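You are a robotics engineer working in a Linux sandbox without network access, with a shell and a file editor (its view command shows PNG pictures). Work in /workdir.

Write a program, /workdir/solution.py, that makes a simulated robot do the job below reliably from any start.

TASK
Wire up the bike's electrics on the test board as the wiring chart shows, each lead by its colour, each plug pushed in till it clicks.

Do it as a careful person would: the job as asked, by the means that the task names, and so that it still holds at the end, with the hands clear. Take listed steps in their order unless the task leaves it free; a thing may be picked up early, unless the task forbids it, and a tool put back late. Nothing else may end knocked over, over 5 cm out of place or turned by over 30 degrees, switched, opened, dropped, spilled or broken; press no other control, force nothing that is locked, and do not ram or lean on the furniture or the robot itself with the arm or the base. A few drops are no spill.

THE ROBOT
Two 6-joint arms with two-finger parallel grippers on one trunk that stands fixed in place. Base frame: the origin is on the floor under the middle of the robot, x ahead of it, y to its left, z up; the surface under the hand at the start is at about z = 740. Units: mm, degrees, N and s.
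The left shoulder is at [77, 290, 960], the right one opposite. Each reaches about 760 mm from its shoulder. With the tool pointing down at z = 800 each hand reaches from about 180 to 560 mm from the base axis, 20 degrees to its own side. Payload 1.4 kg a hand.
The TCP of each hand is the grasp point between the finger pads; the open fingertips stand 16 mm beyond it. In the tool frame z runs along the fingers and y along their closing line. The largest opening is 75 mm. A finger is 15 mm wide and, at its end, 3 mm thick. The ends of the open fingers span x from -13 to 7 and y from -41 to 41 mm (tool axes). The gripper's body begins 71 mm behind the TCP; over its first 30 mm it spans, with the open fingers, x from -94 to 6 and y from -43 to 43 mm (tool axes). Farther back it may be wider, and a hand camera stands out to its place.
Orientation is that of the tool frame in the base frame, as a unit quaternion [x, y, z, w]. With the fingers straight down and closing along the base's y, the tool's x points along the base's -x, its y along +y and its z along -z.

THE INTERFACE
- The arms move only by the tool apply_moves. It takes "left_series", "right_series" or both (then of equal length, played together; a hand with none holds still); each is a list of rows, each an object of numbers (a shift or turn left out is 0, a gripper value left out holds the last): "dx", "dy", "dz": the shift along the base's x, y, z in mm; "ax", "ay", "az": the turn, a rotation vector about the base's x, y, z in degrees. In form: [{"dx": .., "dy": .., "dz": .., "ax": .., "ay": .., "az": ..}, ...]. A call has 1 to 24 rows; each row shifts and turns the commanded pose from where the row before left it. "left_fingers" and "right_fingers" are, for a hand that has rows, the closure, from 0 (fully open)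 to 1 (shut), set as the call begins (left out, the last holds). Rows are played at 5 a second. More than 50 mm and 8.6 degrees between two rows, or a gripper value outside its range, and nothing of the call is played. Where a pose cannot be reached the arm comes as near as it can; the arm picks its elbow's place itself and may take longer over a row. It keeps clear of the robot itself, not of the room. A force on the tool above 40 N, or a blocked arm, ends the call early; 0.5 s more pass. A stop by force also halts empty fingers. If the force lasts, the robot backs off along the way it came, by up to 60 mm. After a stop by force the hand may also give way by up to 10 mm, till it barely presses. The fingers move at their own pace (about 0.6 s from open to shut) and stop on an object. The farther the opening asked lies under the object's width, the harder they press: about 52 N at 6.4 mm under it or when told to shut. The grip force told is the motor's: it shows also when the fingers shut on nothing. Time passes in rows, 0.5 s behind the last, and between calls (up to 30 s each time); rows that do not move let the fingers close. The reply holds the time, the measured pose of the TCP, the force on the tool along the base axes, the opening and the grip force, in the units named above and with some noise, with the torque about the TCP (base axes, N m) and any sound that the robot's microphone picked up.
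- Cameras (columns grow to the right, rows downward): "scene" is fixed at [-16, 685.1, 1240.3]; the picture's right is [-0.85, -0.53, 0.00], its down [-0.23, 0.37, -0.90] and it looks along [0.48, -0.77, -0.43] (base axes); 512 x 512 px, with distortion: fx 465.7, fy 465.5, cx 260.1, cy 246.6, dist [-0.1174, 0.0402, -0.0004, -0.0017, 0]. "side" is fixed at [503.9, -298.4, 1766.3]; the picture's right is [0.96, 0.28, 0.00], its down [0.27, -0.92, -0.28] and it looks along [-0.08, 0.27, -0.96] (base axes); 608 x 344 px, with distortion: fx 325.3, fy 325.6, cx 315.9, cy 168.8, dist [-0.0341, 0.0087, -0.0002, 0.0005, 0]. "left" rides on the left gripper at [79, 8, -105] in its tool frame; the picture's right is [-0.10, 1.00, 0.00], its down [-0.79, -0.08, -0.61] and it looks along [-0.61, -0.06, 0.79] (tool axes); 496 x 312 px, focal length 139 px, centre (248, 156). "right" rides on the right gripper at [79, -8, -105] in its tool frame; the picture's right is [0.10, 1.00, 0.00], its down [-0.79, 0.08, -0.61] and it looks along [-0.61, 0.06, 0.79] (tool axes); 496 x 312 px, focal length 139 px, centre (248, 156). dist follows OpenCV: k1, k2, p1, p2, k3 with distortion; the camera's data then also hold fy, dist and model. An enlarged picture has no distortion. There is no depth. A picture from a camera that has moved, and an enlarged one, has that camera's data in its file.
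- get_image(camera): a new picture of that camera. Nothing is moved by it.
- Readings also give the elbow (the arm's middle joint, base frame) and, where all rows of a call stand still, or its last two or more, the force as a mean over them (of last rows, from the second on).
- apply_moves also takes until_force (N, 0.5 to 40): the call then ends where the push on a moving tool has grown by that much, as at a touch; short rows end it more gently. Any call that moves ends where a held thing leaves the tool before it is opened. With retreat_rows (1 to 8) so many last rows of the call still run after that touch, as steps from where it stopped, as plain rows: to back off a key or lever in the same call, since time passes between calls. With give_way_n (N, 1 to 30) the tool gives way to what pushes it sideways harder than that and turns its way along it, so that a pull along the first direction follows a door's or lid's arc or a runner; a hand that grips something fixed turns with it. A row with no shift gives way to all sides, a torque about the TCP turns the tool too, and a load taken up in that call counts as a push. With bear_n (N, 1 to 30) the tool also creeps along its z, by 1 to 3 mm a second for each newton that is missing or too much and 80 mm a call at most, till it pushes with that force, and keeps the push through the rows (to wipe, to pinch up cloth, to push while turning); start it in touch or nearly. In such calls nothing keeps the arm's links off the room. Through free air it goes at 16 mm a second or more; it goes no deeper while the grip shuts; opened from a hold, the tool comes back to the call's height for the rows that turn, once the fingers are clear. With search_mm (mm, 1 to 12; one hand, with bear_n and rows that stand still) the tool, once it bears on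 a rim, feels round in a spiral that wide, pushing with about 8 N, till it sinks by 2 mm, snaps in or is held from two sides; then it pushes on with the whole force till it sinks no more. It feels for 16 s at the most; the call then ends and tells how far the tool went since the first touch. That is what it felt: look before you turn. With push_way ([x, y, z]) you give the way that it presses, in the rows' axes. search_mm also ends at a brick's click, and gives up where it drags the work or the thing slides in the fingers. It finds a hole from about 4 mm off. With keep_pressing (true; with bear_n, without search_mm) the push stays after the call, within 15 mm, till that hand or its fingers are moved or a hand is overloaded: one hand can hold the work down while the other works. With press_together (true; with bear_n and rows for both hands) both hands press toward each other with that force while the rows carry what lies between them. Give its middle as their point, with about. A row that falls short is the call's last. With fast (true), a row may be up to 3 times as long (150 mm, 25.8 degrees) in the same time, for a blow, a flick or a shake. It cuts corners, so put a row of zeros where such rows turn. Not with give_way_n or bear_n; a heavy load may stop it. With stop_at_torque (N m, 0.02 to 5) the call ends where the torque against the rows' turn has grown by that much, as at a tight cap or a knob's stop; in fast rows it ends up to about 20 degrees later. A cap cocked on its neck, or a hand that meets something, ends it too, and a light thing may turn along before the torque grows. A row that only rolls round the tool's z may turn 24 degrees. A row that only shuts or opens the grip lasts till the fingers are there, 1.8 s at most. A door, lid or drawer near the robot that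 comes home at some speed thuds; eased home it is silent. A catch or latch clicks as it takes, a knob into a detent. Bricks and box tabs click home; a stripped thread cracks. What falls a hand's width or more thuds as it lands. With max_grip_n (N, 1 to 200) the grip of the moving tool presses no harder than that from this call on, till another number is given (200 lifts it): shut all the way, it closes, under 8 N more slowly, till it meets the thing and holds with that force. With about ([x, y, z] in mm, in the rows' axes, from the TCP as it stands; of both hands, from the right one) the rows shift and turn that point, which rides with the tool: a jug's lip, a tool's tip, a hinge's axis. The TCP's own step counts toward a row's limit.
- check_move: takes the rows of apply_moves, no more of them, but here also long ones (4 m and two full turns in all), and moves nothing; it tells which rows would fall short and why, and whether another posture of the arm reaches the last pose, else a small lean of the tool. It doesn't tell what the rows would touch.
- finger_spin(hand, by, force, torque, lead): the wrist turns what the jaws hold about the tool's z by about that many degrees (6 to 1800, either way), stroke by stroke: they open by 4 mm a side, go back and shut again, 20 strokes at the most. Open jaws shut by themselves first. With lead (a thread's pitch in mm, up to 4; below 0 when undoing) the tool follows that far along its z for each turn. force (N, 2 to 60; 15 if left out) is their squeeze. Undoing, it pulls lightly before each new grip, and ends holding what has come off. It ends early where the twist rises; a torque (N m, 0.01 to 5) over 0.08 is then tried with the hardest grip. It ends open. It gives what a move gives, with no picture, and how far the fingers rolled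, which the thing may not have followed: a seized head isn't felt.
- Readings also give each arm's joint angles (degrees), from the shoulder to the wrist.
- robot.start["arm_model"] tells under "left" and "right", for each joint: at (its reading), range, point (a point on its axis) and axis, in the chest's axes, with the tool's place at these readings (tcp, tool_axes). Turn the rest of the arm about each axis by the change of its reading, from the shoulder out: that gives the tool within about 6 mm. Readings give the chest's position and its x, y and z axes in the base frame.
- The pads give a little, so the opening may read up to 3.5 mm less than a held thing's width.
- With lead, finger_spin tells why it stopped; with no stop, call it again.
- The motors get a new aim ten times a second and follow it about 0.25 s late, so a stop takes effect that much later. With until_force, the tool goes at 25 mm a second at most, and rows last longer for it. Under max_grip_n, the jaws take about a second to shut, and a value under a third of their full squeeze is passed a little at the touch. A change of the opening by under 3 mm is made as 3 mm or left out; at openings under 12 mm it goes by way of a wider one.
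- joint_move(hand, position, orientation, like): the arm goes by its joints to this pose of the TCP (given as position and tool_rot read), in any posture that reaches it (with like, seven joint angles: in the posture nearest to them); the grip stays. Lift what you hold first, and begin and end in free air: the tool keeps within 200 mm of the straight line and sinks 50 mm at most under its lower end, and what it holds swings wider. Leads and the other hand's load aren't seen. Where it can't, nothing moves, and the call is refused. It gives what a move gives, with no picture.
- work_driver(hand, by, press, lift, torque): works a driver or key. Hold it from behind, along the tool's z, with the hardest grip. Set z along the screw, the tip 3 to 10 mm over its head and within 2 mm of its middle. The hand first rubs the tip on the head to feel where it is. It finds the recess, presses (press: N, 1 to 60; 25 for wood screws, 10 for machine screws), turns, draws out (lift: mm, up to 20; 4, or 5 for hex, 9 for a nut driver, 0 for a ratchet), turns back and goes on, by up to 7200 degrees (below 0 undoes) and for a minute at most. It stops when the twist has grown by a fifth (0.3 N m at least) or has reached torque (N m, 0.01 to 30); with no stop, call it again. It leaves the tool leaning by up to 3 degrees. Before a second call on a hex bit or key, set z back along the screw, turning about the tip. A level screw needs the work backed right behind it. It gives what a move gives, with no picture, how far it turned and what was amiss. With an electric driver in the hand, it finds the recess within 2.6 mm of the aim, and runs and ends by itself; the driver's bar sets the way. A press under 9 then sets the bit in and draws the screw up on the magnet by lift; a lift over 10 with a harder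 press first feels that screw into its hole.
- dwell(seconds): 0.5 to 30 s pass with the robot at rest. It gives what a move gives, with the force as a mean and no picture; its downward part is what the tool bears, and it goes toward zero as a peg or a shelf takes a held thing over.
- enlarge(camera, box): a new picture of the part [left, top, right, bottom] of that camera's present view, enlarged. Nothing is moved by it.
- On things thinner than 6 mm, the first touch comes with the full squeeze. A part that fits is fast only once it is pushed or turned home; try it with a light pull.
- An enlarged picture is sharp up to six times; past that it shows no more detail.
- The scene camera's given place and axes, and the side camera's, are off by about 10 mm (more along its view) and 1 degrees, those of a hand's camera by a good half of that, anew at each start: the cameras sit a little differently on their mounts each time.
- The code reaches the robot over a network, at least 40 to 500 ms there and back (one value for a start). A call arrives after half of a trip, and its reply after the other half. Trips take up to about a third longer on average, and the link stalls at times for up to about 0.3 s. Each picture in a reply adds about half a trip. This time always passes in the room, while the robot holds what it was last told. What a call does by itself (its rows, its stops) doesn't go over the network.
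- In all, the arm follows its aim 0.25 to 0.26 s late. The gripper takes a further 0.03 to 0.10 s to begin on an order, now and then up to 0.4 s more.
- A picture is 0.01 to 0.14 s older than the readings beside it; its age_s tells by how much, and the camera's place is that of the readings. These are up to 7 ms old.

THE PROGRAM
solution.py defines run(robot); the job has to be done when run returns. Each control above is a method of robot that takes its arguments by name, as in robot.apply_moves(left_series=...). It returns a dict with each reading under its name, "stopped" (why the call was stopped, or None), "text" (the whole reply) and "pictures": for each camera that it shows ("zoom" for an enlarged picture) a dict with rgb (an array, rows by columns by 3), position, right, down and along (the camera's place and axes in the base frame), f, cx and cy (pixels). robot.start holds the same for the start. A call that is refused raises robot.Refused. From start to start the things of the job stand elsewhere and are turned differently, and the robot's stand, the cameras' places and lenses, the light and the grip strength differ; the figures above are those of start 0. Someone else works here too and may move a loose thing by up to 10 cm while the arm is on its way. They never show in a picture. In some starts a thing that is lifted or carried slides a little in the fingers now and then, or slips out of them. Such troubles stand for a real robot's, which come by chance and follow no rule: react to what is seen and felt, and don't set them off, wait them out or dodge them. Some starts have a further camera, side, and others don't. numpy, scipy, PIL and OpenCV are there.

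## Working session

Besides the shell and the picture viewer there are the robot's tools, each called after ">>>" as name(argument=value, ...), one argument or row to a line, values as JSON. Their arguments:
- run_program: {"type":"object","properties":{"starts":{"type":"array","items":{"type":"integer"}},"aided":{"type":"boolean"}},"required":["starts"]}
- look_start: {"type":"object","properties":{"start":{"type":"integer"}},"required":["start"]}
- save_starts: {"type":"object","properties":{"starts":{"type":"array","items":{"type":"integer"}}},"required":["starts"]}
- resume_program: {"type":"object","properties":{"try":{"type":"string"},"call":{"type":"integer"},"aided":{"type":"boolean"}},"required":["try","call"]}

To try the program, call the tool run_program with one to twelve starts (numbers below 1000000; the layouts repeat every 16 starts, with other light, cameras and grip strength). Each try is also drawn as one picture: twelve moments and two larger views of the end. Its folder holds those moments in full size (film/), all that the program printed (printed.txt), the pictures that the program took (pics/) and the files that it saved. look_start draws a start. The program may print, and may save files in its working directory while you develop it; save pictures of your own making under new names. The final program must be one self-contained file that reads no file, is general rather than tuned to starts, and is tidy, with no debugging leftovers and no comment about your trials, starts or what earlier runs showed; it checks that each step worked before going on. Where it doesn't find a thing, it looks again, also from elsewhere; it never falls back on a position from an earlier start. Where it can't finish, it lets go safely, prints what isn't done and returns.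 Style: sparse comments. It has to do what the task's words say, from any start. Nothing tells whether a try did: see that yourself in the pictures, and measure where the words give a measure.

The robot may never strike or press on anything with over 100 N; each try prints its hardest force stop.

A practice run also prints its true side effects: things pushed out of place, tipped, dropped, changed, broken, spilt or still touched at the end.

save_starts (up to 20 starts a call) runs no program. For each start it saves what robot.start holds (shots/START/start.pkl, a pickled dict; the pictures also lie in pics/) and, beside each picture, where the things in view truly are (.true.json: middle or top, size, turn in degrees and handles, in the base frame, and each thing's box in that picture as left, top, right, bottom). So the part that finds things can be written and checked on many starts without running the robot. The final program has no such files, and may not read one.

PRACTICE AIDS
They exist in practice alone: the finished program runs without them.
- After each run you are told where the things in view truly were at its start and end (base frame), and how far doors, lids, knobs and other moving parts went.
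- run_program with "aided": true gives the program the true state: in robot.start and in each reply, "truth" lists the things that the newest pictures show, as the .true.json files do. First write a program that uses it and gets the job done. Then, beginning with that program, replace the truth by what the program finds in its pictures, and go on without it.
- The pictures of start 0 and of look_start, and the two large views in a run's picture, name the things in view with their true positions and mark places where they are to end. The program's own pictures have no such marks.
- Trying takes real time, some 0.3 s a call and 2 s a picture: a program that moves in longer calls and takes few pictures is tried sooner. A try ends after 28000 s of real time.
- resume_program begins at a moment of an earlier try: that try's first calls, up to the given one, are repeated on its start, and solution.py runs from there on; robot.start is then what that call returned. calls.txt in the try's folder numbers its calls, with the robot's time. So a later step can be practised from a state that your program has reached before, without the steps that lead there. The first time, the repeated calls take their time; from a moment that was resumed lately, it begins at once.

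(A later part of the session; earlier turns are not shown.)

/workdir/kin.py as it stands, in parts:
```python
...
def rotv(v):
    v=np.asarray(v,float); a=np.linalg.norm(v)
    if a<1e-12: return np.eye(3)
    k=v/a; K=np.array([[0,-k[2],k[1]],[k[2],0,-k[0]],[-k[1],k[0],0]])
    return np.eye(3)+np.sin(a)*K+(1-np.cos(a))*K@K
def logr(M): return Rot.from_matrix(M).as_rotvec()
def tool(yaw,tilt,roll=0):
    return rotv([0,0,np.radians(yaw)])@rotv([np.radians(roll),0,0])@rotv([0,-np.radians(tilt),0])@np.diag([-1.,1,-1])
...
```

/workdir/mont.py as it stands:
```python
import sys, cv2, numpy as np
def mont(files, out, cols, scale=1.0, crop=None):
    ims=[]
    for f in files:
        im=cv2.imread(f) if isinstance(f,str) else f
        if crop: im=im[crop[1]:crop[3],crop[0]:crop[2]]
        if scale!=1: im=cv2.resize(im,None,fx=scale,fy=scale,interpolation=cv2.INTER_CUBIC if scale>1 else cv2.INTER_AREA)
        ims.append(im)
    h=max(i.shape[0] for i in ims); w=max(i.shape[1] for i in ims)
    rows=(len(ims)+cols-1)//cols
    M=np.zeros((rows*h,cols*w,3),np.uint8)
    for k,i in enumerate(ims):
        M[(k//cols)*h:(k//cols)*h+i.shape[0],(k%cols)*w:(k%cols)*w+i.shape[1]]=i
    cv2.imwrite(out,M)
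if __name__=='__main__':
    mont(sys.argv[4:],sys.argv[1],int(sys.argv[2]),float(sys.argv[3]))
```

```bash
cd /workdir; cat > geo.py <<'E'
import pickle,numpy as np,cv2,sys
from kin import *
np.set_printoptions(precision=2,suppress=True,linewidth=200)
run='runs/004_start0'
V=pickle.load(open(run+'/V.pkl','rb')); x=pickle.load(open(run+'/gauge.pkl','rb'))
G=rotv(np.radians(x[3:6])); c=np.array([280,0,880])
for v in V: v['p']=G@(v['p']-c)*(1+x[6]/100)+c+x[:3]; v['R']=G@v['R']
def tri(ps,ds):
    A=sum(np.eye(3)-np.outer(d,d) for d in ds); b=sum((np.eye(3)-np.outer(d,d))@p for p,d in zip(ps,ds))
    return np.linalg.solve(A+1e-9*np.eye(3),b)
Rr=[]
for n,v in enumerate(V):
    p=v['pics'][1]; g=cv2.cvtColor(p['rgb'],cv2.COLOR_RGB2GRAY).astype(np.float32)
    bg=cv2.morphologyEx(g,cv2.MORPH_CLOSE,np.ones((17,17)))
    m=((g<.55*bg)&(bg>80)).astype(np.uint8)
    k,lab,st,ce=cv2.connectedComponentsWithStats(m)
    for i in range(1,k):
        if 12<st[i,4]<200 and st[i,4]>.66*st[i,2]*st[i,3] and .6<st[i,2]/st[i,3]<1.8:
            w=cv2.dilate((lab==i).astype(np.uint8),np.ones((3,3)))*np.maximum(1-g/bg-.15,0); yy,xx=np.nonzero(w); ww=w[yy,xx]
            d=v['R']@np.r_[((xx@ww/ww.sum()+.5)-p['cx'])/p['f'],((yy@ww/ww.sum()+.5)-p['cy'])/p['f'],1]; Rr.append((n,v['p'],d/np.linalg.norm(d)))
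P=np.array([r[1] for r in Rr]);D=np.array([r[2] for r in Rr]);N=np.array([r[0] for r in Rr])
C=[]
for i in range(len(P)):
    for j in range(i):
        if N[i]!=N[j] and D[i]@D[j]<.98:
            X=tri(P[[i,j]],D[[i,j]])
            if 450<X[0]<600 and 750<X[2]<800:
                e=np.linalg.norm(np.cross(X-P,D),axis=1)
                if e[i]<.5: C.append(((e<.8).sum(),X))
C.sort(key=lambda c:-c[0]); H=[]
for n,X in C:
    if n<3 or any(np.linalg.norm(X-h[0])<15 for h in H): continue
    for _ in range(2):
        e=np.linalg.norm(np.cross(X-P,D),axis=1); X=tri(P[e<.9],D[e<.9])
    H.append((X,n))
H.sort(key=lambda h:-h[0][1])
for h in H: print(h)
pickle.dump((V,H),open('geo.pkl','wb'))
E
python3 geo.py
```

```text
(array([484.79, 319.8 , 769.92]), np.int64(3))
(array([484.16, 229.71, 769.93]), np.int64(5))
(array([482.73, 162.06, 770.19]), np.int64(5))
(array([482.21, 118.94, 770.22]), np.int64(6))
(array([481.23,  76.01, 770.5 ]), np.int64(8))
(array([480.3 ,  14.8 , 770.73]), np.int64(12))
(array([479.66, -28.29, 770.88]), np.int64(6))
(array([478.67, -93.41, 771.05]), np.int64(7))
(array([ 477.83, -136.49,  771.21]), np.int64(5))
(array([ 476.45, -199.05,  771.63]), np.int64(5))
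(array([ 475.62, -242.03,  771.81]), np.int64(7))
(array([ 475.51, -304.49,  771.49]), np.int64(5))
(array([ 475.  , -347.58,  771.49]), np.int64(4))
```

```bash
cd /workdir; cat > geo2.py <<'E'
import pickle,numpy as np,cv2,sys
from kin import *
np.set_printoptions(precision=2,suppress=True,linewidth=200)
V,H=pickle.load(open('geo.pkl','rb')); H=np.array([h[0] for h in H])
o=H.mean(0); u=np.linalg.svd(H-o)[2][0]; u*=-np.sign(u[1]); print(u); s=(H-H[0])@u; print(s,np.diff(s))
o=o+u*((H[0]-o)@u)
n=np.cross([0,0,1],u); n/=np.linalg.norm(n); w=np.cross(u,n); print(n,w)
def ortho(O,a,b,W,Hh,sc,views,mindist=True):
    X=O+(np.arange(W)+.5)[None,:,None]/sc*a+(np.arange(Hh)+.5)[:,None,None]/sc*b
    S=[];Wt=[]
    for v in views:
        p=v['pics'][1]; c=(X-v['p'])@v['R']; mu=(c[...,0]/c[...,2]*p['f']+p['cx']-.5).astype(np.float32); mv=(c[...,1]/c[...,2]*p['f']+p['cy']-.5).astype(np.float32)
        if 'mask' not in v:
            A=np.array([q['pics'][1]['rgb'] for q in V if q['h']==v['h']]); v['mask']=cv2.dilate(cv2.morphologyEx((np.percentile(A.max(-1),90,axis=0)<80).astype(np.uint8),cv2.MORPH_OPEN,np.ones((5,5))),np.ones((9,9)))
        im=cv2.remap(p['rgb'],mu,mv,cv2.INTER_CUBIC); ok=cv2.remap(1-v['mask'],mu,mv,cv2.INTER_NEAREST)*(c[...,2]>10)
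        S.append(im); Wt.append(ok*(100/np.linalg.norm(c,axis=-1))**10*(3 if v['h']=='left' else 1))
    Wt=np.array(Wt,np.float32)[...,None]+1e-12
    return ((np.array(S)*Wt).sum(0)/Wt.sum(0)).astype(np.uint8)[...,::-1]
if __name__=='__main__':
    rows=[]
    for s0 in(-70,280):
        im=ortho(o+u*s0+w*35,u,-w,1800,300,4,V).copy()
        for t in range(-70,800,10):
            x=(t-s0)*4; cv2.line(im,(x,290 if t%50 else 280),(x,300),(0,255,255),1)
            if t%50==0: cv2.putText(im,str(t),(x+2,285),0,.45,(0,255,255))
        for t in range(-30,40,10): cv2.line(im,(0,(35-t)*4),(12,(35-t)*4),(0,255,255),1)
        rows.append(im)
    cv2.imwrite('v/a.png',np.vstack(rows))
E
python3 geo2.py
```

```text
[-0.02 -1.    0.  ]
[  0.    90.08 157.75 200.88 243.81 305.04 348.13 413.25 456.34 518.92 561.91 624.35 667.45] [90.08 67.67 43.12 42.94 61.22 43.09 65.13 43.09 62.58 42.99 62.44 43.1 ]
[ 1.   -0.02  0.  ] [0. 0. 1.]
```

View /workdir/v/a.png

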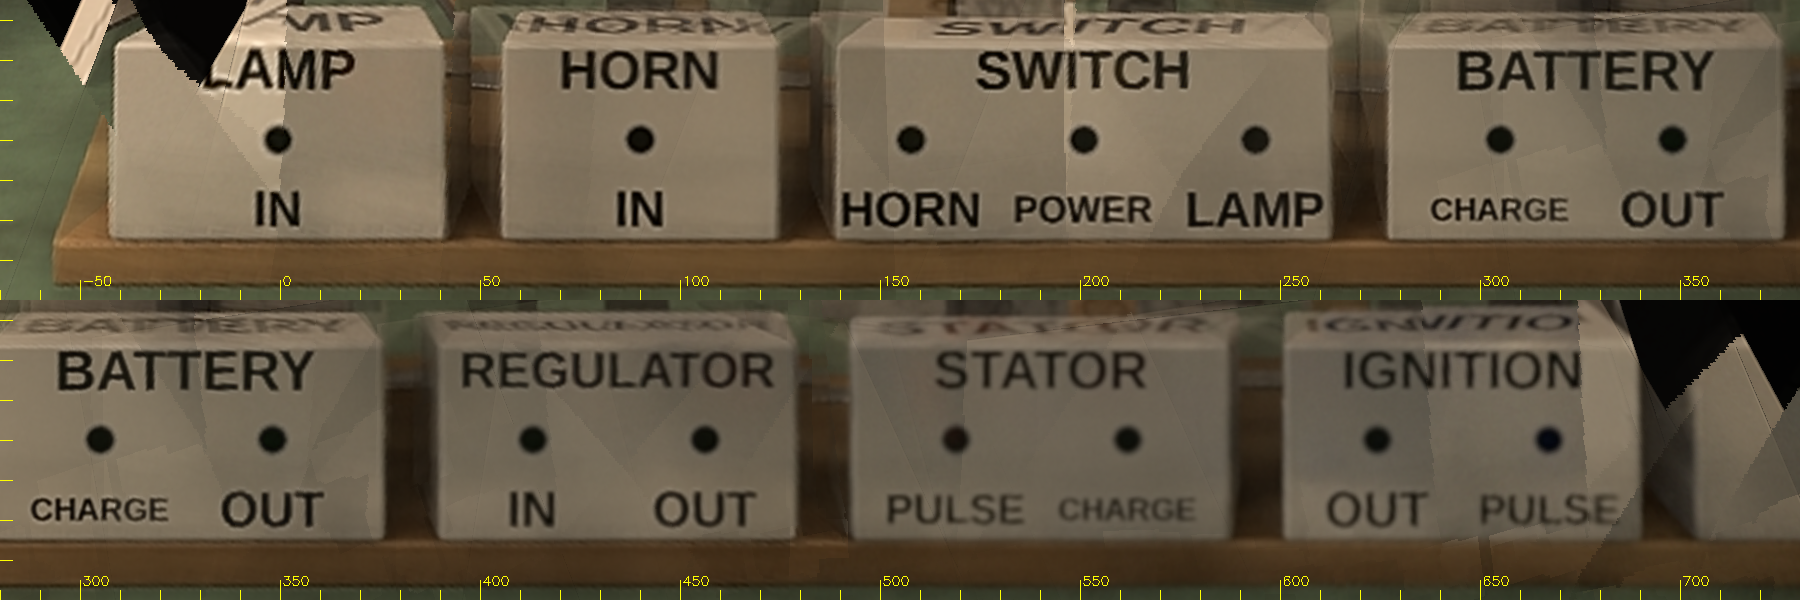

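```bash
cd /workdir; cat > geo3.py <<'E'
from geo2 import *
import json
from scipy.optimize import least_squares
from scipy.spatial import ConvexHull
T=[t for t in json.load(open('shots/0/pics/000_side.true.json'))['things'] if 'plug' in t['name']]
# top views at several heights around one plug
ims=[]
for name,c in (('y',(378,189)),('r',(359,-145))):
    for v in V:
        p=v['pics'][1]; d=(np.r_[c,746]-[8,0,5]-v['p'])@v['R']; uv=d[:2]/d[2]*p['f']+[p['cx'],p['cy']]
        if 50<uv[0]<446 and 50<uv[1]<290: print(name,V.index(v) if 0 else [i for i,q in enumerate(V) if q is v],uv,d[2])
im=ortho(np.r_[o[0]+10,380,o[2]-37+13],np.array([0,-1,0.]),np.array([-1,0,0.]),1800,500,2.4,V).copy()
for t in T:
    cv2.circle(im,(int((380-t['centre'][1])*2.4),int((o[0]+10-t['centre'][0])*2.4)),3,(255,255,0),-1)
cv2.imwrite('v/a.png',im); print(o)
E
python3 geo3.py
```

```text
[-0.02 -1.    0.  ]
[  0.    90.08 157.75 200.88 243.81 305.04 348.13 413.25 456.34 518.92 561.91 624.35 667.45] [90.08 67.67 43.12 42.94 61.22 43.09 65.13 43.09 62.58 42.99 62.44 43.1 ]
[ 1.   -0.02  0.  ] [0. 0. 1.]
y [0] [174.89 115.43] 249.27364227833837
y [1] [ 73.85 140.22] 197.27018133793766
y [2] [162.23  86.55] 153.23149568345374
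y [3] [348.88  79.01] 155.983152234627
y [9] [119.24 203.51] 214.24580838185057
y [10] [302.85  76.7 ] 261.1253181443413
r [6] [ 53.46 106.63] 167.27863051349865
r [7] [ 53.91 147.39] 248.61790456951564
r [8] [ 81.24 286.36] 329.5880512706992
r [19] [103.83  90.75] 218.06139594134495
r [20] [187.44 183.07] 193.00217491876265
r [22] [329.63  73.99] 243.87304483020836
[485.17 319.79 769.78]
```

View /workdir/v/a.png

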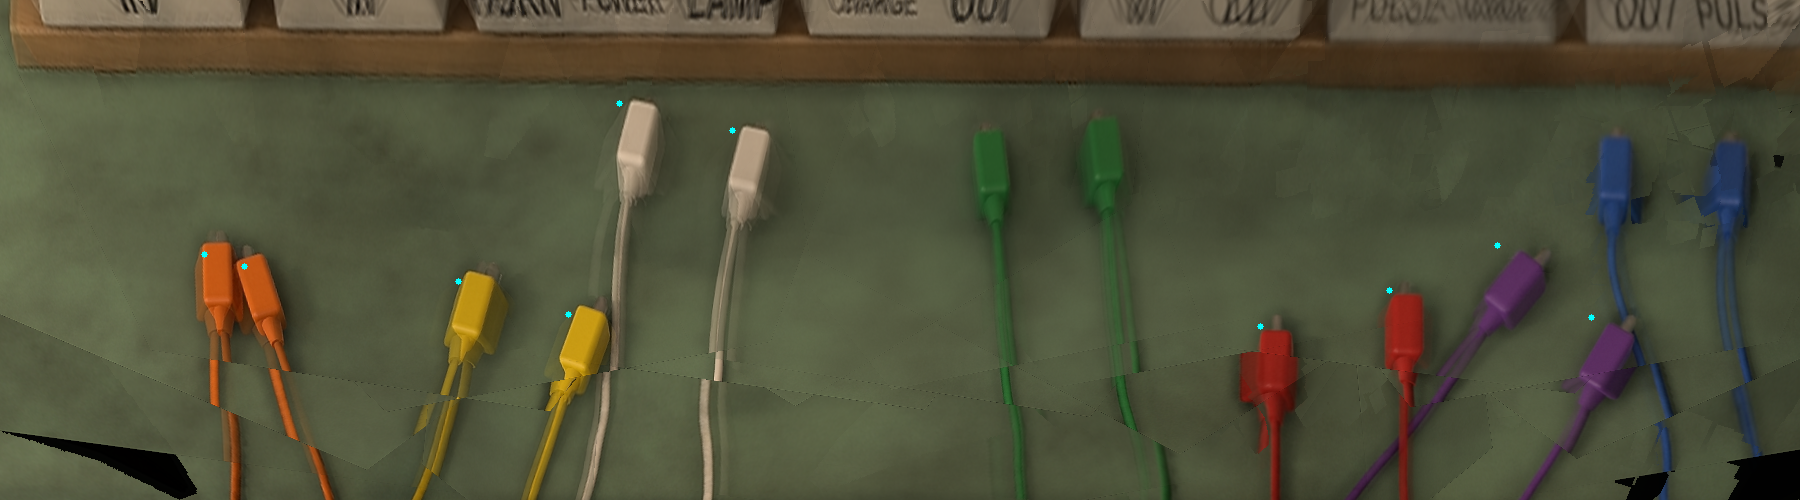

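```bash
cd /workdir; cat kin.py > solution.py; cat >> solution.py <<'E'
import pickle
def run(robot):
    s=robot.start; log=[('start',None,s)]
    cmd={h:(np.array(s[h+'_position']),Rot.from_quat(s[h+'_tool_rot']).as_matrix()) for h in('left','right')}
    def goto(tg,still=1):
        n=1;D={}
        for h,(p,q) in tg.items():
            d=np.array(p)-cmd[h][0]; rv=np.degrees(logr(q@cmd[h][1].T))
            n=max(n,int(np.ceil(np.linalg.norm(d)/40)),int(np.ceil(np.linalg.norm(rv)/8))); D[h]=np.r_[d,rv]; cmd[h]=(np.array(p,float),q)
        r=robot.apply_moves(**{h+'_series':[dict(zip(('dx','dy','dz','ax','ay','az'),map(float,v/n)))]*n+[{}]*still for h,v in D.items()})
        log.append(('move',dict(cmd),r)); return r
    def both(x,y,z,yaw,tilt): goto({'left':([x,y,z],tool(yaw,tilt)),'right':([x,-y,z],tool(-yaw,tilt))})
    def zoom(tag,h,b): log.append((tag,h,robot.enlarge(camera=h,box=b)))
    both(370,170,1000,0,70)
    for h in('left','right'):
        log.append(('chartfull',h,robot.get_image(camera=h)))
        zoom('chart',h,[100,20,348,176] if h=='left' else [148,20,396,176])
    both(380,170,940,0,45)
    for h in('left','right'):
        for u in(20,149,278): zoom('board',h,[u,30,u+198,154])
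    both(330,200,900,0,0)
    for h in('left','right'): zoom('tips',h,[178,96,318,184])
    both(400,200,950,0,0)
    for h in('left','right'): zoom('top',h,[100,0,396,186])
    goto({'right':([280,-400,1000],tool(0,10))})
    P=[(370,300,830,20,40),(370,150,815,-25,35),(380,-20,830,0,40),(350,60,900,25,25)]
    for x,y,z,yaw,tilt in P:
        goto({'left':([x,y,z],tool(yaw,tilt))}); zoom('cal','left',[149,70,347,194])
    goto({'left':([280,400,1000],tool(0,10))})
    for x,y,z,yaw,tilt in P:
        goto({'right':([x,-y,z],tool(-yaw,tilt))}); zoom('cal','right',[149,70,347,194])
    pickle.dump(log,open('log.pkl','wb'))
E
```

```text
(no output)
```

>>> run_program(
  starts=[0,1,2,3,4,5,6,7,8,9,10,11],
)

```text
start 0: the program ran to its end; ended at 29 s after 36 calls; force stops 0; side effects: none; picture: runs/005_start0/film.png
truly, at the start (base frame, mm): white lead middle [337.0, 112.0, 742.0]; white plug middle [452.0, 122.0, 746.0], turned -103.0 degrees; white plug middle [441.0, 75.0, 746.0], turned -103.0 degrees; purple lead middle [289.0, -199.0, 742.0]; purple plug middle [393.0, -244.0, 746.0], turned -128.0 degrees; purple plug middle [363.0, -283.0, 746.0], turned -120.0 degrees; orange lead middle [279.0, 268.0, 743.0]; orange plug middle [389.0, 295.0, 746.0], turned -87.0 degrees; orange plug middle [384.0, 278.0, 746.0], turned -71.0 degrees; red lead middle [257.0, -178.0, 744.0]; red plug middle [359.0, -145.0, 746.0], turned -92.0 degrees; red plug middle [374.0, -199.0, 747.0], turned -90.0 degrees; yellow lead middle [266.0, 199.0, 742.0]; yellow plug middle [378.0, 189.0, 746.0], turned -104.0 degrees; yellow plug middle [364.0, 143.0, 746.0], turned -109.0 degrees; blue lead middle [333.0, -325.0, 742.0]
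truly, at the end (base frame, mm): white lead middle [337.0, 112.0, 742.0]; white plug middle [452.0, 122.0, 746.0], turned -103.0 degrees; white plug middle [441.0, 75.0, 746.0], turned -103.0 degrees; purple lead middle [289.0, -199.0, 742.0]; purple plug middle [393.0, -244.0, 746.0], turned -128.0 degrees; purple plug middle [363.0, -283.0, 746.0], turned -120.0 degrees; orange lead middle [279.0, 268.0, 743.0]; orange plug middle [389.0, 295.0, 746.0], turned -87.0 degrees; orange plug middle [384.0, 278.0, 746.0], turned -71.0 degrees; red lead middle [257.0, -178.0, 744.0]; red plug middle [359.0, -145.0, 746.0], turned -92.0 degrees; red plug middle [374.0, -199.0, 747.0], turned -90.0 degrees; yellow lead middle [266.0, 199.0, 742.0]; yellow plug middle [378.0, 189.0, 746.0], turned -104.0 degrees; yellow plug middle [364.0, 143.0, 746.0], turned -109.0 degrees; blue lead middle [333.0, -325.0, 742.0]

start 1: the program ran to its end; ended at 43 s after 36 calls; force stops 0; side effects: none; picture: runs/005_start1/film.png
truly, at the start (base frame, mm): white lead middle [330.0, 78.0, 742.0]; white plug middle [443.0, 66.0, 746.0], turned -108.0 degrees; white plug middle [428.0, 20.0, 746.0], turned -108.0 degrees; purple lead middle [253.0, -332.0, 741.0]; purple plug middle [360.0, -289.0, 746.0], turned -78.0 degrees; purple plug middle [362.0, -333.0, 747.0], turned -75.0 degrees; orange lead middle [347.0, 297.0, 742.0]; orange plug middle [460.0, 296.0, 746.0], turned -103.0 degrees; orange plug middle [449.0, 249.0, 746.0], turned -103.0 degrees; red lead middle [285.0, -168.0, 743.0]; red plug middle [381.0, -159.0, 747.0], turned -111.0 degrees; red plug middle [406.0, -205.0, 746.0], turned -95.0 degrees; yellow lead middle [336.0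, 180.0, 742.0]; yellow plug middle [447.0, 201.0, 746.0], turned -91.0 degrees; yellow plug middle [446.0, 153.0, 746.0], turned -91.0 degrees; blue lead middle [337.0, -384.0, 743.0]
truly, at the end (base frame, mm): white lead middle [330.0, 78.0, 742.0]; white plug middle [443.0, 66.0, 746.0], turned -108.0 degrees; white plug middle [428.0, 20.0, 746.0], turned -108.0 degrees; purple lead middle [253.0, -332.0, 741.0]; purple plug middle [360.0, -289.0, 746.0], turned -78.0 degrees; purple plug middle [362.0, -333.0, 747.0], turned -75.0 degrees; orange lead middle [347.0, 297.0, 742.0]; orange plug middle [460.0, 296.0, 746.0], turned -103.0 degrees; orange plug middle [449.0, 249.0, 746.0], turned -103.0 degrees; red lead middle [285.0, -168.0, 743.0]; red plug middle [381.0, -159.0, 747.0], turned -111.0 degrees; red plug middle [406.0, -205.0, 746.0], turned -95.0 degrees; yellow lead middle [336.0, 180.0, 742.0]; yellow plug middle [447.0, 201.0, 746.0], turned -91.0 degrees; yellow plug middle [446.0, 153.0, 746.0], turned -91.0 degrees; blue lead middle [337.0, -384.0, 743.0]

start 2: the program ran to its end; ended at 32 s after 36 calls; force stops 0; side effects: none; picture: runs/005_start2/film.png
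truly, at the start (base frame, mm): white lead middle [311.0, 81.0, 742.0]; white plug middle [419.0, 113.0, 746.0], turned -86.0 degrees; white plug middle [423.0, 65.0, 746.0], turned -86.0 degrees; purple lead middle [275.0, -198.0, 742.0]; purple plug middle [387.0, -187.0, 746.0], turned -97.0 degrees; purple plug middle [382.0, -235.0, 746.0], turned -97.0 degrees; orange lead middle [320.0, 379.0, 742.0]; orange plug middle [430.0, 407.0, 746.0], turned -88.0 degrees; orange plug middle [432.0, 359.0, 746.0], turned -88.0 degrees; red lead middle [335.0, -38.0, 743.0]; red plug middle [448.0, -53.0, 746.0], turned -104.0 degrees; red plug middle [431.0, -97.0, 746.0], turned -110.0 degrees; yellow lead middle [336.0, 229.0, 742.0]; yellow plug middle [437.0, 279.0, 746.0], turned -76.0 degrees; yellow plug middle [449.0, 232.0, 746.0], turned -76.0 degrees; blue lead middle [304.0, -280.0, 742.0]
truly, at the end (base frame, mm): white lead middle [311.0, 81.0, 742.0]; white plug middle [419.0, 113.0, 746.0], turned -86.0 degrees; white plug middle [423.0, 65.0, 746.0], turned -86.0 degrees; purple lead middle [275.0, -198.0, 742.0]; purple plug middle [387.0, -187.0, 746.0], turned -97.0 degrees; purple plug middle [382.0, -235.0, 746.0], turned -97.0 degrees; orange lead middle [320.0, 379.0, 742.0]; orange plug middle [430.0, 407.0, 746.0], turned -88.0 degrees; orange plug middle [432.0, 359.0, 746.0], turned -88.0 degrees; red lead middle [335.0, -38.0, 743.0]; red plug middle [448.0, -53.0, 746.0], turned -104.0 degrees; red plug middle [431.0, -97.0, 746.0], turned -110.0 degrees; yellow lead middle [336.0, 229.0, 742.0]; yellow plug middle [437.0, 279.0, 746.0], turned -76.0 degrees; yellow plug middle [449.0, 232.0, 746.0], turned -76.0 degrees; blue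 lead middle [304.0, -280.0, 742.0]

start 3: the program ran to its end; ended at 32 s after 36 calls; force stops 0; side effects: none; picture: runs/005_start3/film.png
truly, at the start (base frame, mm): white lead middle [333.0, 119.0, 742.0]; white plug middle [447.0, 116.0, 746.0], turned -104.0 degrees; white plug middle [435.0, 70.0, 746.0], turned -104.0 degrees; purple lead middle [289.0, -325.0, 743.0]; purple plug middle [368.0, -244.0, 746.0], turned -57.0 degrees; purple plug middle [395.0, -284.0, 747.0], turned -57.0 degrees; orange lead middle [372.0, 310.0, 742.0]; orange plug middle [483.0, 342.0, 746.0], turned -86.0 degrees; orange plug middle [481.0, 293.0, 746.0], turned -84.0 degrees; red lead middle [327.0, -129.0, 742.0]; red plug middle [440.0, -131.0, 746.0], turned -103.0 degrees; red plug middle [430.0, -178.0, 746.0], turned -103.0 degrees; yellow lead middle [320.0, 233.0, 742.0]; yellow plug middle [425.0, 220.0, 746.0], turned -110.0 degrees; yellow plug middle [423.0, 178.0, 746.0], turned -115.0 degrees; blue lead middle [370.0, -375.0, 742.0]
truly, at the end (base frame, mm): white lead middle [333.0, 119.0, 742.0]; white plug middle [447.0, 116.0, 746.0], turned -104.0 degrees; white plug middle [435.0, 70.0, 746.0], turned -104.0 degrees; purple lead middle [289.0, -325.0, 743.0]; purple plug middle [368.0, -244.0, 746.0], turned -57.0 degrees; purple plug middle [395.0, -284.0, 747.0], turned -57.0 degrees; orange lead middle [372.0, 310.0, 742.0]; orange plug middle [483.0, 342.0, 746.0], turned -86.0 degrees; orange plug middle [481.0, 293.0, 746.0], turned -84.0 degrees; red lead middle [327.0, -129.0, 742.0]; red plug middle [440.0, -131.0, 746.0], turned -103.0 degrees; red plug middle [430.0, -178.0, 746.0], turned -103.0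 degrees; yellow lead middle [320.0, 233.0, 742.0]; yellow plug middle [425.0, 220.0, 746.0], turned -110.0 degrees; yellow plug middle [423.0, 178.0, 746.0], turned -115.0 degrees; blue lead middle [370.0, -375.0, 742.0]

start 4: the program ran to its end; ended at 40 s after 36 calls; force stops 0; side effects: none; picture: runs/005_start4/film.png
truly, at the start (base frame, mm): white lead middle [296.0, -27.0, 742.0]; white plug middle [402.0, 15.0, 746.0], turned -81.0 degrees; white plug middle [409.0, -32.0, 746.0], turned -81.0 degrees; purple lead middle [257.0, -362.0, 742.0]; purple plug middle [368.0, -340.0, 746.0], turned -91.0 degrees; purple plug middle [367.0, -388.0, 746.0], turned -91.0 degrees; orange lead middle [265.0, 209.0, 742.0]; orange plug middle [377.0, 221.0, 746.0], turned -96.0 degrees; orange plug middle [372.0, 173.0, 746.0], turned -96.0 degrees; red lead middle [316.0, -214.0, 742.0]; red plug middle [429.0, -217.0, 746.0], turned -103.0 degrees; red plug middle [418.0, -263.0, 746.0], turned -103.0 degrees; yellow lead middle [280.0, 129.0, 742.0]; yellow plug middle [393.0, 128.0, 746.0], turned -103.0 degrees; yellow plug middle [382.0, 81.0, 746.0], turned -103.0 degrees; blue lead middle [312.0, -480.0, 742.0]
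truly, at the end (base frame, mm): white lead middle [296.0, -27.0, 742.0]; white plug middle [402.0, 15.0, 746.0], turned -81.0 degrees; white plug middle [409.0, -32.0, 746.0], turned -81.0 degrees; purple lead middle [257.0, -362.0, 742.0]; purple plug middle [368.0, -340.0, 746.0], turned -91.0 degrees; purple plug middle [367.0, -388.0, 746.0], turned -91.0 degrees; orange lead middle [265.0, 209.0, 742.0]; orange plug middle [377.0, 221.0, 746.0], turned -96.0 degrees; orange plug middle [372.0, 173.0, 746.0], turned -96.0 degrees; red lead middle [316.0, -214.0, 742.0]; red plug middle [429.0, -217.0, 746.0], turned -103.0 degrees; red plug middle [418.0, -263.0, 746.0], turned -103.0 degrees; yellow lead middle [280.0, 129.0, 742.0]; yellow plug middle [393.0, 128.0, 746.0], turned -103.0 degrees; yellow plug middle [382.0, 81.0, 746.0], turned -103.0 degrees; blue lead middle [312.0, -480.0, 742.0]

start 5: the program ran to its end; ended at 37 s after 36 calls; force stops 0; side effects: none; picture: runs/005_start5/film.png
truly, at the start (base frame, mm): white lead middle [336.0, 169.0, 742.0]; white plug middle [449.0, 155.0, 746.0], turned -110.0 degrees; white plug middle [432.0, 110.0, 746.0], turned -110.0 degrees; purple lead middle [395.0, -161.0, 742.0]; purple plug middle [498.0, -206.0, 746.0], turned -125.0 degrees; purple plug middle [470.0, -245.0, 746.0], turned -125.0 degrees; orange lead middle [384.0, 396.0, 742.0]; orange plug middle [497.0, 385.0, 746.0], turned -108.0 degrees; orange plug middle [482.0, 339.0, 746.0], turned -108.0 degrees; red lead middle [252.0, -29.0, 741.0]; red plug middle [364.0, -45.0, 746.0], turned -110.0 degrees; red plug middle [348.0, -90.0, 746.0], turned -110.0 degrees; yellow lead middle [336.0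, 240.0, 742.0]; yellow plug middle [448.0, 258.0, 746.0], turned -93.0 degrees; yellow plug middle [446.0, 210.0, 746.0], turned -93.0 degrees; blue lead middle [349.0, -338.0, 742.0]
truly, at the end (base frame, mm): white lead middle [336.0, 169.0, 742.0]; white plug middle [449.0, 155.0, 746.0], turned -110.0 degrees; white plug middle [432.0, 110.0, 746.0], turned -110.0 degrees; purple lead middle [395.0, -161.0, 742.0]; purple plug middle [498.0, -206.0, 746.0], turned -125.0 degrees; purple plug middle [470.0, -245.0, 746.0], turned -125.0 degrees; orange lead middle [384.0, 396.0, 742.0]; orange plug middle [497.0, 385.0, 746.0], turned -108.0 degrees; orange plug middle [482.0, 339.0, 746.0], turned -108.0 degrees; red lead middle [252.0, -29.0, 741.0]; red plug middle [364.0, -45.0, 746.0], turned -110.0 degrees; red plug middle [348.0, -90.0, 746.0], turned -110.0 degrees; yellow lead middle [336.0, 240.0, 742.0]; yellow plug middle [448.0, 258.0, 746.0], turned -93.0 degrees; yellow plug middle [446.0, 210.0, 746.0], turned -93.0 degrees; blue lead middle [349.0, -338.0, 742.0]

start 6: the program ran to its end; ended at 28 s after 36 calls; force stops 0; side effects: none; picture: runs/005_start6/film.png
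truly, at the start (base frame, mm): white lead middle [384.0, -28.0, 742.0]; white plug middle [472.0, 44.0, 746.0], turned -63.0 degrees; white plug middle [494.0, 1.0, 746.0], turned -63.0 degrees; purple lead middle [308.0, -252.0, 742.0]; purple plug middle [414.0, -214.0, 746.0], turned -83.0 degrees; purple plug middle [420.0, -262.0, 746.0], turned -83.0 degrees; orange lead middle [349.0, 329.0, 742.0]; orange plug middle [459.0, 305.0, 746.0], turned -115.0 degrees; orange plug middle [439.0, 261.0, 746.0], turned -115.0 degrees; red lead middle [368.0, -178.0, 742.0]; red plug middle [478.0, -150.0, 746.0], turned -88.0 degrees; red plug middle [479.0, -198.0, 746.0], turned -88.0 degrees; yellow lead middle [355.0, 128.0, 742.0]; yellow plug middle [467.0, 139.0, 746.0], turned -96.0 degrees; yellow plug middle [462.0, 92.0, 746.0], turned -96.0 degrees; blue lead middle [385.0, -382.0, 742.0]
truly, at the end (base frame, mm): white lead middle [384.0, -28.0, 742.0]; white plug middle [472.0, 44.0, 746.0], turned -63.0 degrees; white plug middle [494.0, 1.0, 746.0], turned -63.0 degrees; purple lead middle [308.0, -252.0, 742.0]; purple plug middle [414.0, -214.0, 746.0], turned -83.0 degrees; purple plug middle [420.0, -262.0, 746.0], turned -83.0 degrees; orange lead middle [349.0, 329.0, 742.0]; orange plug middle [459.0, 305.0, 746.0], turned -115.0 degrees; orange plug middle [439.0, 261.0, 746.0], turned -115.0 degrees; red lead middle [368.0, -178.0, 742.0]; red plug middle [478.0, -150.0, 746.0], turned -88.0 degrees; red plug middle [479.0, -198.0, 746.0], turned -88.0 degrees; yellow lead middle [355.0, 128.0, 742.0]; yellow plug middle [467.0, 139.0, 746.0], turned -96.0 degrees; yellow plug middle [462.0, 92.0, 746.0], turned -96.0 degrees; blue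 lead middle [385.0, -382.0, 742.0]

start 7: the program ran to its end; ended at 31 s after 36 calls; force stops 0; side effects: none; picture: runs/005_start7/film.png
truly, at the start (base frame, mm): white lead middle [362.0, 41.0, 743.0]; white plug middle [477.0, 48.0, 746.0], turned -93.0 degrees; white plug middle [465.0, 9.0, 746.0], turned -95.0 degrees; purple lead middle [258.0, -325.0, 742.0]; purple plug middle [352.0, -263.0, 746.0], turned -69.0 degrees; purple plug middle [369.0, -308.0, 746.0], turned -69.0 degrees; orange lead middle [334.0, 334.0, 742.0]; orange plug middle [443.0, 303.0, 746.0], turned -118.0 degrees; orange plug middle [420.0, 261.0, 746.0], turned -118.0 degrees; red lead middle [301.0, -124.0, 742.0]; red plug middle [411.0, -152.0, 746.0], turned -117.0 degrees; red plug middle [389.0, -195.0, 746.0], turned -117.0 degrees; yellow lead middle [362.0, 169.0, 742.0]; yellow plug middle [473.0, 187.0, 746.0], turned -93.0 degrees; yellow plug middle [470.0, 139.0, 746.0], turned -93.0 degrees; blue lead middle [280.0, -461.0, 742.0]
truly, at the end (base frame, mm): white lead middle [362.0, 41.0, 743.0]; white plug middle [477.0, 48.0, 746.0], turned -93.0 degrees; white plug middle [465.0, 9.0, 746.0], turned -95.0 degrees; purple lead middle [258.0, -325.0, 742.0]; purple plug middle [352.0, -263.0, 746.0], turned -69.0 degrees; purple plug middle [369.0, -308.0, 746.0], turned -69.0 degrees; orange lead middle [334.0, 334.0, 742.0]; orange plug middle [443.0, 303.0, 746.0], turned -118.0 degrees; orange plug middle [420.0, 261.0, 746.0], turned -118.0 degrees; red lead middle [301.0, -124.0, 742.0]; red plug middle [411.0, -152.0, 746.0], turned -117.0 degrees; red plug middle [389.0, -195.0, 746.0], turned -117.0 degrees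; yellow lead middle [362.0, 169.0, 742.0]; yellow plug middle [473.0, 187.0, 746.0], turned -93.0 degrees; yellow plug middle [470.0, 139.0, 746.0], turned -93.0 degrees; blue lead middle [280.0, -461.0, 742.0]

start 8: the program ran to its end; ended at 37 s after 36 calls; force stops 0; side effects: none; picture: runs/005_start8/film.png
truly, at the start (base frame, mm): white lead middle [310.0, 159.0, 742.0]; white plug middle [422.0, 151.0, 746.0], turned -107.0 degrees; white plug middle [409.0, 105.0, 746.0], turned -107.0 degrees; purple lead middle [296.0, -180.0, 744.0]; purple plug middle [403.0, -220.0, 746.0], turned -124.0 degrees; purple plug middle [374.0, -259.0, 746.0], turned -121.0 degrees; orange lead middle [283.0, 389.0, 742.0]; orange plug middle [395.0, 400.0, 746.0], turned -96.0 degrees; orange plug middle [390.0, 352.0, 746.0], turned -97.0 degrees; red lead middle [270.0, -152.0, 743.0]; red plug middle [361.0, -90.0, 746.0], turned -71.0 degrees; red plug middle [386.0, -137.0, 746.0], turned -75.0 degrees; yellow lead middle [299.0, 241.0, 742.0]; yellow plug middle [404.0, 282.0, 746.0], turned -81.0 degrees; yellow plug middle [412.0, 235.0, 746.0], turned -81.0 degrees; blue lead middle [305.0, -333.0, 742.0]
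truly, at the end (base frame, mm): white lead middle [310.0, 159.0, 742.0]; white plug middle [422.0, 151.0, 746.0], turned -107.0 degrees; white plug middle [409.0, 105.0, 746.0], turned -107.0 degrees; purple lead middle [296.0, -180.0, 744.0]; purple plug middle [403.0, -220.0, 746.0], turned -124.0 degrees; purple plug middle [374.0, -259.0, 746.0], turned -121.0 degrees; orange lead middle [283.0, 389.0, 742.0]; orange plug middle [395.0, 400.0, 746.0], turned -96.0 degrees; orange plug middle [390.0, 352.0, 746.0], turned -97.0 degrees; red lead middle [270.0, -152.0, 743.0]; red plug middle [361.0, -90.0, 746.0], turned -71.0 degrees; red plug middle [386.0, -137.0, 746.0], turned -75.0 degrees; yellow lead middle [299.0, 241.0, 742.0]; yellow plug middle [404.0, 282.0, 746.0], turned -81.0 degrees; yellow plug middle [412.0, 235.0, 746.0], turned -81.0 degrees; blue lead middle [305.0, -333.0, 742.0]

start 9: the program ran to its end; ended at 37 s after 36 calls; force stops 0; side effects: none; picture: runs/005_start9/film.png
truly, at the start (base frame, mm): white lead middle [342.0, 54.0, 742.0]; white plug middle [450.0, 80.0, 746.0], turned -88.0 degrees; white plug middle [454.0, 40.0, 746.0], turned -91.0 degrees; purple lead middle [377.0, -309.0, 742.0]; purple plug middle [489.0, -304.0, 746.0], turned -100.0 degrees; purple plug middle [481.0, -352.0, 746.0], turned -100.0 degrees; orange lead middle [363.0, 309.0, 742.0]; orange plug middle [476.0, 317.0, 746.0], turned -98.0 degrees; orange plug middle [469.0, 270.0, 746.0], turned -98.0 degrees; red lead middle [388.0, -187.0, 742.0]; red plug middle [500.0, -174.0, 746.0], turned -96.0 degrees; red plug middle [495.0, -222.0, 746.0], turned -96.0 degrees; yellow lead middle [345.0, 123.0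, 742.0]; yellow plug middle [450.0, 174.0, 746.0], turned -73.0 degrees; yellow plug middle [454.0, 129.0, 746.0], turned -76.0 degrees; blue lead middle [333.0, -421.0, 742.0]
truly, at the end (base frame, mm): white lead middle [342.0, 54.0, 742.0]; white plug middle [450.0, 80.0, 746.0], turned -88.0 degrees; white plug middle [454.0, 40.0, 746.0], turned -91.0 degrees; purple lead middle [377.0, -309.0, 742.0]; purple plug middle [489.0, -304.0, 746.0], turned -100.0 degrees; purple plug middle [481.0, -352.0, 746.0], turned -100.0 degrees; orange lead middle [363.0, 309.0, 742.0]; orange plug middle [476.0, 317.0, 746.0], turned -98.0 degrees; orange plug middle [469.0, 270.0, 746.0], turned -98.0 degrees; red lead middle [388.0, -187.0, 742.0]; red plug middle [500.0, -174.0, 746.0], turned -96.0 degrees; red plug middle [495.0, -222.0, 746.0], turned -96.0 degrees; yellow lead middle [345.0, 123.0, 742.0]; yellow plug middle [450.0, 174.0, 746.0], turned -73.0 degrees; yellow plug middle [454.0, 129.0, 746.0], turned -76.0 degrees; blue lead middle [333.0, -421.0, 742.0]

start 10: the program ran to its end; ended at 31 s after 36 calls; force stops 0; side effects: none; picture: runs/005_start10/film.png
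truly, at the start (base frame, mm): white lead middle [340.0, 152.0, 742.0]; white plug middle [451.0, 173.0, 746.0], turned -91.0 degrees; white plug middle [450.0, 125.0, 746.0], turned -92.0 degrees; purple lead middle [245.0, -276.0, 742.0]; purple plug middle [344.0, -222.0, 746.0], turned -74.0 degrees; purple plug middle [358.0, -268.0, 746.0], turned -74.0 degrees; orange lead middle [297.0, 385.0, 742.0]; orange plug middle [409.0, 388.0, 746.0], turned -101.0 degrees; orange plug middle [401.0, 340.0, 746.0], turned -101.0 degrees; red lead middle [280.0, -112.0, 742.0]; red plug middle [389.0, -80.0, 746.0], turned -86.0 degrees; red plug middle [392.0, -128.0, 746.0], turned -86.0 degrees; yellow lead middle [324.0, 301.0, 742.0]; yellow plug middle [434.0, 274.0, 746.0], turned -116.0 degrees; yellow plug middle [413.0, 231.0, 746.0], turned -116.0 degrees; blue lead middle [309.0, -352.0, 742.0]
truly, at the end (base frame, mm): white lead middle [340.0, 152.0, 742.0]; white plug middle [451.0, 173.0, 746.0], turned -91.0 degrees; white plug middle [450.0, 125.0, 746.0], turned -92.0 degrees; purple lead middle [245.0, -276.0, 742.0]; purple plug middle [344.0, -222.0, 746.0], turned -74.0 degrees; purple plug middle [358.0, -268.0, 746.0], turned -74.0 degrees; orange lead middle [297.0, 385.0, 742.0]; orange plug middle [409.0, 388.0, 746.0], turned -101.0 degrees; orange plug middle [401.0, 340.0, 746.0], turned -101.0 degrees; red lead middle [280.0, -112.0, 742.0]; red plug middle [389.0, -80.0, 746.0], turned -86.0 degrees; red plug middle [392.0, -128.0, 746.0], turned -86.0 degrees; yellow lead middle [324.0, 301.0, 742.0]; yellow plug middle [434.0, 274.0, 746.0], turned -116.0 degrees; yellow plug middle [413.0, 231.0, 746.0], turned -116.0 degrees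; blue lead middle [309.0, -352.0, 742.0]

start 11: the program ran to its end; ended at 38 s after 36 calls; force stops 0; side effects: none; picture: runs/005_start11/film.png
truly, at the start (base frame, mm): white lead middle [385.0, 16.0, 742.0]; white plug middle [498.0, 23.0, 746.0], turned -99.0 degrees; white plug middle [491.0, -25.0, 746.0], turned -99.0 degrees; purple lead middle [263.0, -410.0, 742.0]; purple plug middle [339.0, -324.0, 746.0], turned -53.0 degrees; purple plug middle [364.0, -363.0, 746.0], turned -55.0 degrees; orange lead middle [385.0, 294.0, 742.0]; orange plug middle [500.0, 282.0, 746.0], turned -115.0 degrees; orange plug middle [479.0, 238.0, 746.0], turned -115.0 degrees; red lead middle [383.0, -229.0, 742.0]; red plug middle [494.0, -205.0, 746.0], turned -90.0 degrees; red plug middle [493.0, -253.0, 746.0], turned -90.0 degrees; yellow lead middle [393.0, 124.0, 742.0]; yellow plug middle [504.0, 148.0, 746.0], turned -90.0 degrees; yellow plug middle [504.0, 100.0, 746.0], turned -90.0 degrees; blue lead middle [338.0, -464.0, 744.0]
truly, at the end (base frame, mm): white lead middle [385.0, 16.0, 742.0]; white plug middle [498.0, 23.0, 746.0], turned -99.0 degrees; white plug middle [491.0, -25.0, 746.0], turned -99.0 degrees; purple lead middle [263.0, -410.0, 742.0]; purple plug middle [339.0, -324.0, 746.0], turned -53.0 degrees; purple plug middle [364.0, -363.0, 746.0], turned -55.0 degrees; orange lead middle [385.0, 294.0, 742.0]; orange plug middle [500.0, 282.0, 746.0], turned -115.0 degrees; orange plug middle [479.0, 238.0, 746.0], turned -115.0 degrees; red lead middle [383.0, -229.0, 742.0]; red plug middle [494.0, -205.0, 746.0], turned -90.0 degrees; red plug middle [493.0, -253.0, 746.0], turned -90.0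 degrees; yellow lead middle [393.0, 124.0, 742.0]; yellow plug middle [504.0, 148.0, 746.0], turned -90.0 degrees; yellow plug middle [504.0, 100.0, 746.0], turned -90.0 degrees; blue lead middle [338.0, -464.0, 744.0]
```

>>> run_program(
  starts=[12,13,14,15],
)

```text
start 12: the program ran to its end; ended at 35 s after 36 calls; force stops 0; side effects: none; picture: runs/006_start12/film.png
truly, at the start (base frame, mm): white lead middle [363.0, 73.0, 743.0]; white plug middle [468.0, 45.0, 746.0], turned -121.0 degrees; white plug middle [452.0, -2.0, 746.0], turned -117.0 degrees; purple lead middle [290.0, -343.0, 742.0]; purple plug middle [386.0, -283.0, 746.0], turned -70.0 degrees; purple plug middle [402.0, -329.0, 746.0], turned -70.0 degrees; orange lead middle [323.0, 235.0, 742.0]; orange plug middle [421.0, 292.0, 746.0], turned -72.0 degrees; orange plug middle [436.0, 246.0, 746.0], turned -72.0 degrees; red lead middle [357.0, -206.0, 742.0]; red plug middle [470.0, -213.0, 746.0], turned -106.0 degrees; red plug middle [457.0, -259.0, 746.0], turned -106.0 degrees; yellow lead middle [328.0, 93.0, 744.0]; yellow plug middle [432.0, 136.0, 747.0], turned -82.0 degrees; yellow plug middle [441.0, 86.0, 747.0], turned -81.0 degrees; blue lead middle [382.0, -436.0, 742.0]
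truly, at the end (base frame, mm): white lead middle [363.0, 73.0, 743.0]; white plug middle [468.0, 45.0, 746.0], turned -121.0 degrees; white plug middle [452.0, -2.0, 746.0], turned -117.0 degrees; purple lead middle [290.0, -343.0, 742.0]; purple plug middle [386.0, -283.0, 746.0], turned -70.0 degrees; purple plug middle [402.0, -329.0, 746.0], turned -70.0 degrees; orange lead middle [323.0, 235.0, 742.0]; orange plug middle [421.0, 292.0, 746.0], turned -72.0 degrees; orange plug middle [436.0, 246.0, 746.0], turned -72.0 degrees; red lead middle [357.0, -206.0, 742.0]; red plug middle [470.0, -213.0, 746.0], turned -106.0 degrees; red plug middle [457.0, -259.0, 746.0], turned -106.0 degrees; yellow lead middle [328.0, 93.0, 744.0]; yellow plug middle [432.0, 136.0, 747.0], turned -82.0 degrees; yellow plug middle [441.0, 86.0, 747.0], turned -81.0 degrees; blue lead middle [382.0, -436.0, 742.0]

start 13: the program ran to its end; ended at 30 s after 36 calls; force stops 0; side effects: none; picture: runs/006_start13/film.png
truly, at the start (base frame, mm): white lead middle [341.0, 23.0, 742.0]; white plug middle [451.0, 33.0, 746.0], turned -97.0 degrees; white plug middle [452.0, -9.0, 746.0], turned -94.0 degrees; purple lead middle [280.0, -234.0, 742.0]; purple plug middle [388.0, -267.0, 746.0], turned -119.0 degrees; purple plug middle [365.0, -309.0, 746.0], turned -119.0 degrees; orange lead middle [350.0, 254.0, 742.0]; orange plug middle [453.0, 298.0, 746.0], turned -79.0 degrees; orange plug middle [463.0, 251.0, 746.0], turned -79.0 degrees; red lead middle [279.0, -124.0, 743.0]; red plug middle [394.0, -104.0, 746.0], turned -93.0 degrees; red plug middle [384.0, -149.0, 746.0], turned -85.0 degrees; yellow lead middle [347.0, 75.0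, 744.0]; yellow plug middle [451.0, 120.0, 746.0], turned -74.0 degrees; yellow plug middle [457.0, 80.0, 746.0], turned -75.0 degrees; blue lead middle [303.0, -470.0, 742.0]
truly, at the end (base frame, mm): white lead middle [341.0, 23.0, 742.0]; white plug middle [451.0, 33.0, 746.0], turned -97.0 degrees; white plug middle [452.0, -9.0, 746.0], turned -94.0 degrees; purple lead middle [280.0, -234.0, 742.0]; purple plug middle [388.0, -267.0, 746.0], turned -119.0 degrees; purple plug middle [365.0, -309.0, 746.0], turned -119.0 degrees; orange lead middle [350.0, 254.0, 742.0]; orange plug middle [453.0, 298.0, 746.0], turned -79.0 degrees; orange plug middle [463.0, 251.0, 746.0], turned -79.0 degrees; red lead middle [279.0, -124.0, 743.0]; red plug middle [394.0, -104.0, 746.0], turned -93.0 degrees; red plug middle [384.0, -149.0, 746.0], turned -85.0 degrees; yellow lead middle [347.0, 75.0, 744.0]; yellow plug middle [451.0, 120.0, 746.0], turned -74.0 degrees; yellow plug middle [457.0, 80.0, 746.0], turned -75.0 degrees; blue lead middle [303.0, -470.0, 742.0]

start 14: the program ran to its end; ended at 33 s after 36 calls; force stops 0; side effects: none; picture: runs/006_start14/film.png
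truly, at the start (base frame, mm): white lead middle [320.0, 93.0, 743.0]; white plug middle [429.0, 66.0, 746.0], turned -109.0 degrees; white plug middle [410.0, 24.0, 746.0], turned -116.0 degrees; purple lead middle [327.0, -388.0, 744.0]; purple plug middle [426.0, -330.0, 746.0], turned -71.0 degrees; purple plug middle [438.0, -377.0, 746.0], turned -75.0 degrees; orange lead middle [363.0, 201.0, 742.0]; orange plug middle [462.0, 257.0, 746.0], turned -73.0 degrees; orange plug middle [476.0, 211.0, 746.0], turned -73.0 degrees; red lead middle [293.0, -147.0, 742.0]; red plug middle [406.0, -160.0, 746.0], turned -109.0 degrees; red plug middle [390.0, -205.0, 746.0], turned -109.0 degrees; yellow lead middle [360.0, 130.0, 743.0]; yellow plug middle [471.0, 152.0, 746.0], turned -91.0 degrees; yellow plug middle [469.0, 102.0, 746.0], turned -92.0 degrees; blue lead middle [307.0, -455.0, 743.0]
truly, at the end (base frame, mm): white lead middle [320.0, 93.0, 743.0]; white plug middle [429.0, 66.0, 746.0], turned -109.0 degrees; white plug middle [410.0, 24.0, 746.0], turned -116.0 degrees; purple lead middle [327.0, -388.0, 744.0]; purple plug middle [426.0, -330.0, 746.0], turned -71.0 degrees; purple plug middle [438.0, -377.0, 746.0], turned -75.0 degrees; orange lead middle [363.0, 201.0, 742.0]; orange plug middle [462.0, 257.0, 746.0], turned -73.0 degrees; orange plug middle [476.0, 211.0, 746.0], turned -73.0 degrees; red lead middle [293.0, -147.0, 742.0]; red plug middle [406.0, -160.0, 746.0], turned -109.0 degrees; red plug middle [390.0, -205.0, 746.0], turned -109.0 degrees; yellow lead middle [360.0, 130.0, 743.0]; yellow plug middle [471.0, 152.0, 746.0], turned -91.0 degrees; yellow plug middle [469.0, 102.0, 746.0], turned -92.0 degrees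; blue lead middle [307.0, -455.0, 743.0]

start 15: the program ran to its end; ended at 30 s after 36 calls; force stops 0; side effects: none; picture: runs/006_start15/film.png
truly, at the start (base frame, mm): white lead middle [322.0, 73.0, 742.0]; white plug middle [431.0, 100.0, 746.0], turned -88.0 degrees; white plug middle [433.0, 52.0, 746.0], turned -88.0 degrees; purple lead middle [300.0, -290.0, 742.0]; purple plug middle [412.0, -272.0, 746.0], turned -93.0 degrees; purple plug middle [409.0, -320.0, 746.0], turned -93.0 degrees; orange lead middle [327.0, 376.0, 742.0]; orange plug middle [437.0, 351.0, 746.0], turned -115.0 degrees; orange plug middle [417.0, 307.0, 746.0], turned -115.0 degrees; red lead middle [270.0, -112.0, 742.0]; red plug middle [382.0, -126.0, 746.0], turned -110.0 degrees; red plug middle [366.0, -171.0, 746.0], turned -110.0 degrees; yellow lead middle [309.0, 161.0, 742.0]; yellow plug middle [408.0, 216.0, 746.0], turned -73.0 degrees; yellow plug middle [422.0, 170.0, 746.0], turned -73.0 degrees; blue lead middle [282.0, -377.0, 742.0]
truly, at the end (base frame, mm): white lead middle [322.0, 73.0, 742.0]; white plug middle [431.0, 100.0, 746.0], turned -88.0 degrees; white plug middle [433.0, 52.0, 746.0], turned -88.0 degrees; purple lead middle [300.0, -290.0, 742.0]; purple plug middle [412.0, -272.0, 746.0], turned -93.0 degrees; purple plug middle [409.0, -320.0, 746.0], turned -93.0 degrees; orange lead middle [327.0, 376.0, 742.0]; orange plug middle [437.0, 351.0, 746.0], turned -115.0 degrees; orange plug middle [417.0, 307.0, 746.0], turned -115.0 degrees; red lead middle [270.0, -112.0, 742.0]; red plug middle [382.0, -126.0, 746.0], turned -110.0 degrees; red plug middle [366.0, -171.0, 746.0], turned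 -110.0 degrees; yellow lead middle [309.0, 161.0, 742.0]; yellow plug middle [408.0, 216.0, 746.0], turned -73.0 degrees; yellow plug middle [422.0, 170.0, 746.0], turned -73.0 degrees; blue lead middle [282.0, -377.0, 742.0]
```

```bash
cd /workdir; ls runs; mkdir -p surv; for s in $(seq 0 15); do cp runs/00[56]_start$s/log.pkl surv/$s.pkl; done; python3 - <<'E'
import pickle,numpy as np
from mont import mont
ims=[]
for s in range(16):
    L=pickle.load(open(f'surv/{s}.pkl','rb'))
    ims.append(np.ascontiguousarray([r for k,h,r in L if k=='chart' and h=='right'][0]['pictures']['zoom']['rgb'][::-1,::-1,::-1]))
mont(ims,'v/a.png',4)
E
```

```text
002_start0
003_start0
003_start1
004_start0
004_start5
005_start0
005_start1
005_start10
005_start11
005_start2
005_start3
005_start4
005_start5
005_start6
005_start7
005_start8
005_start9
006_start12
006_start13
006_start14
006_start15
```

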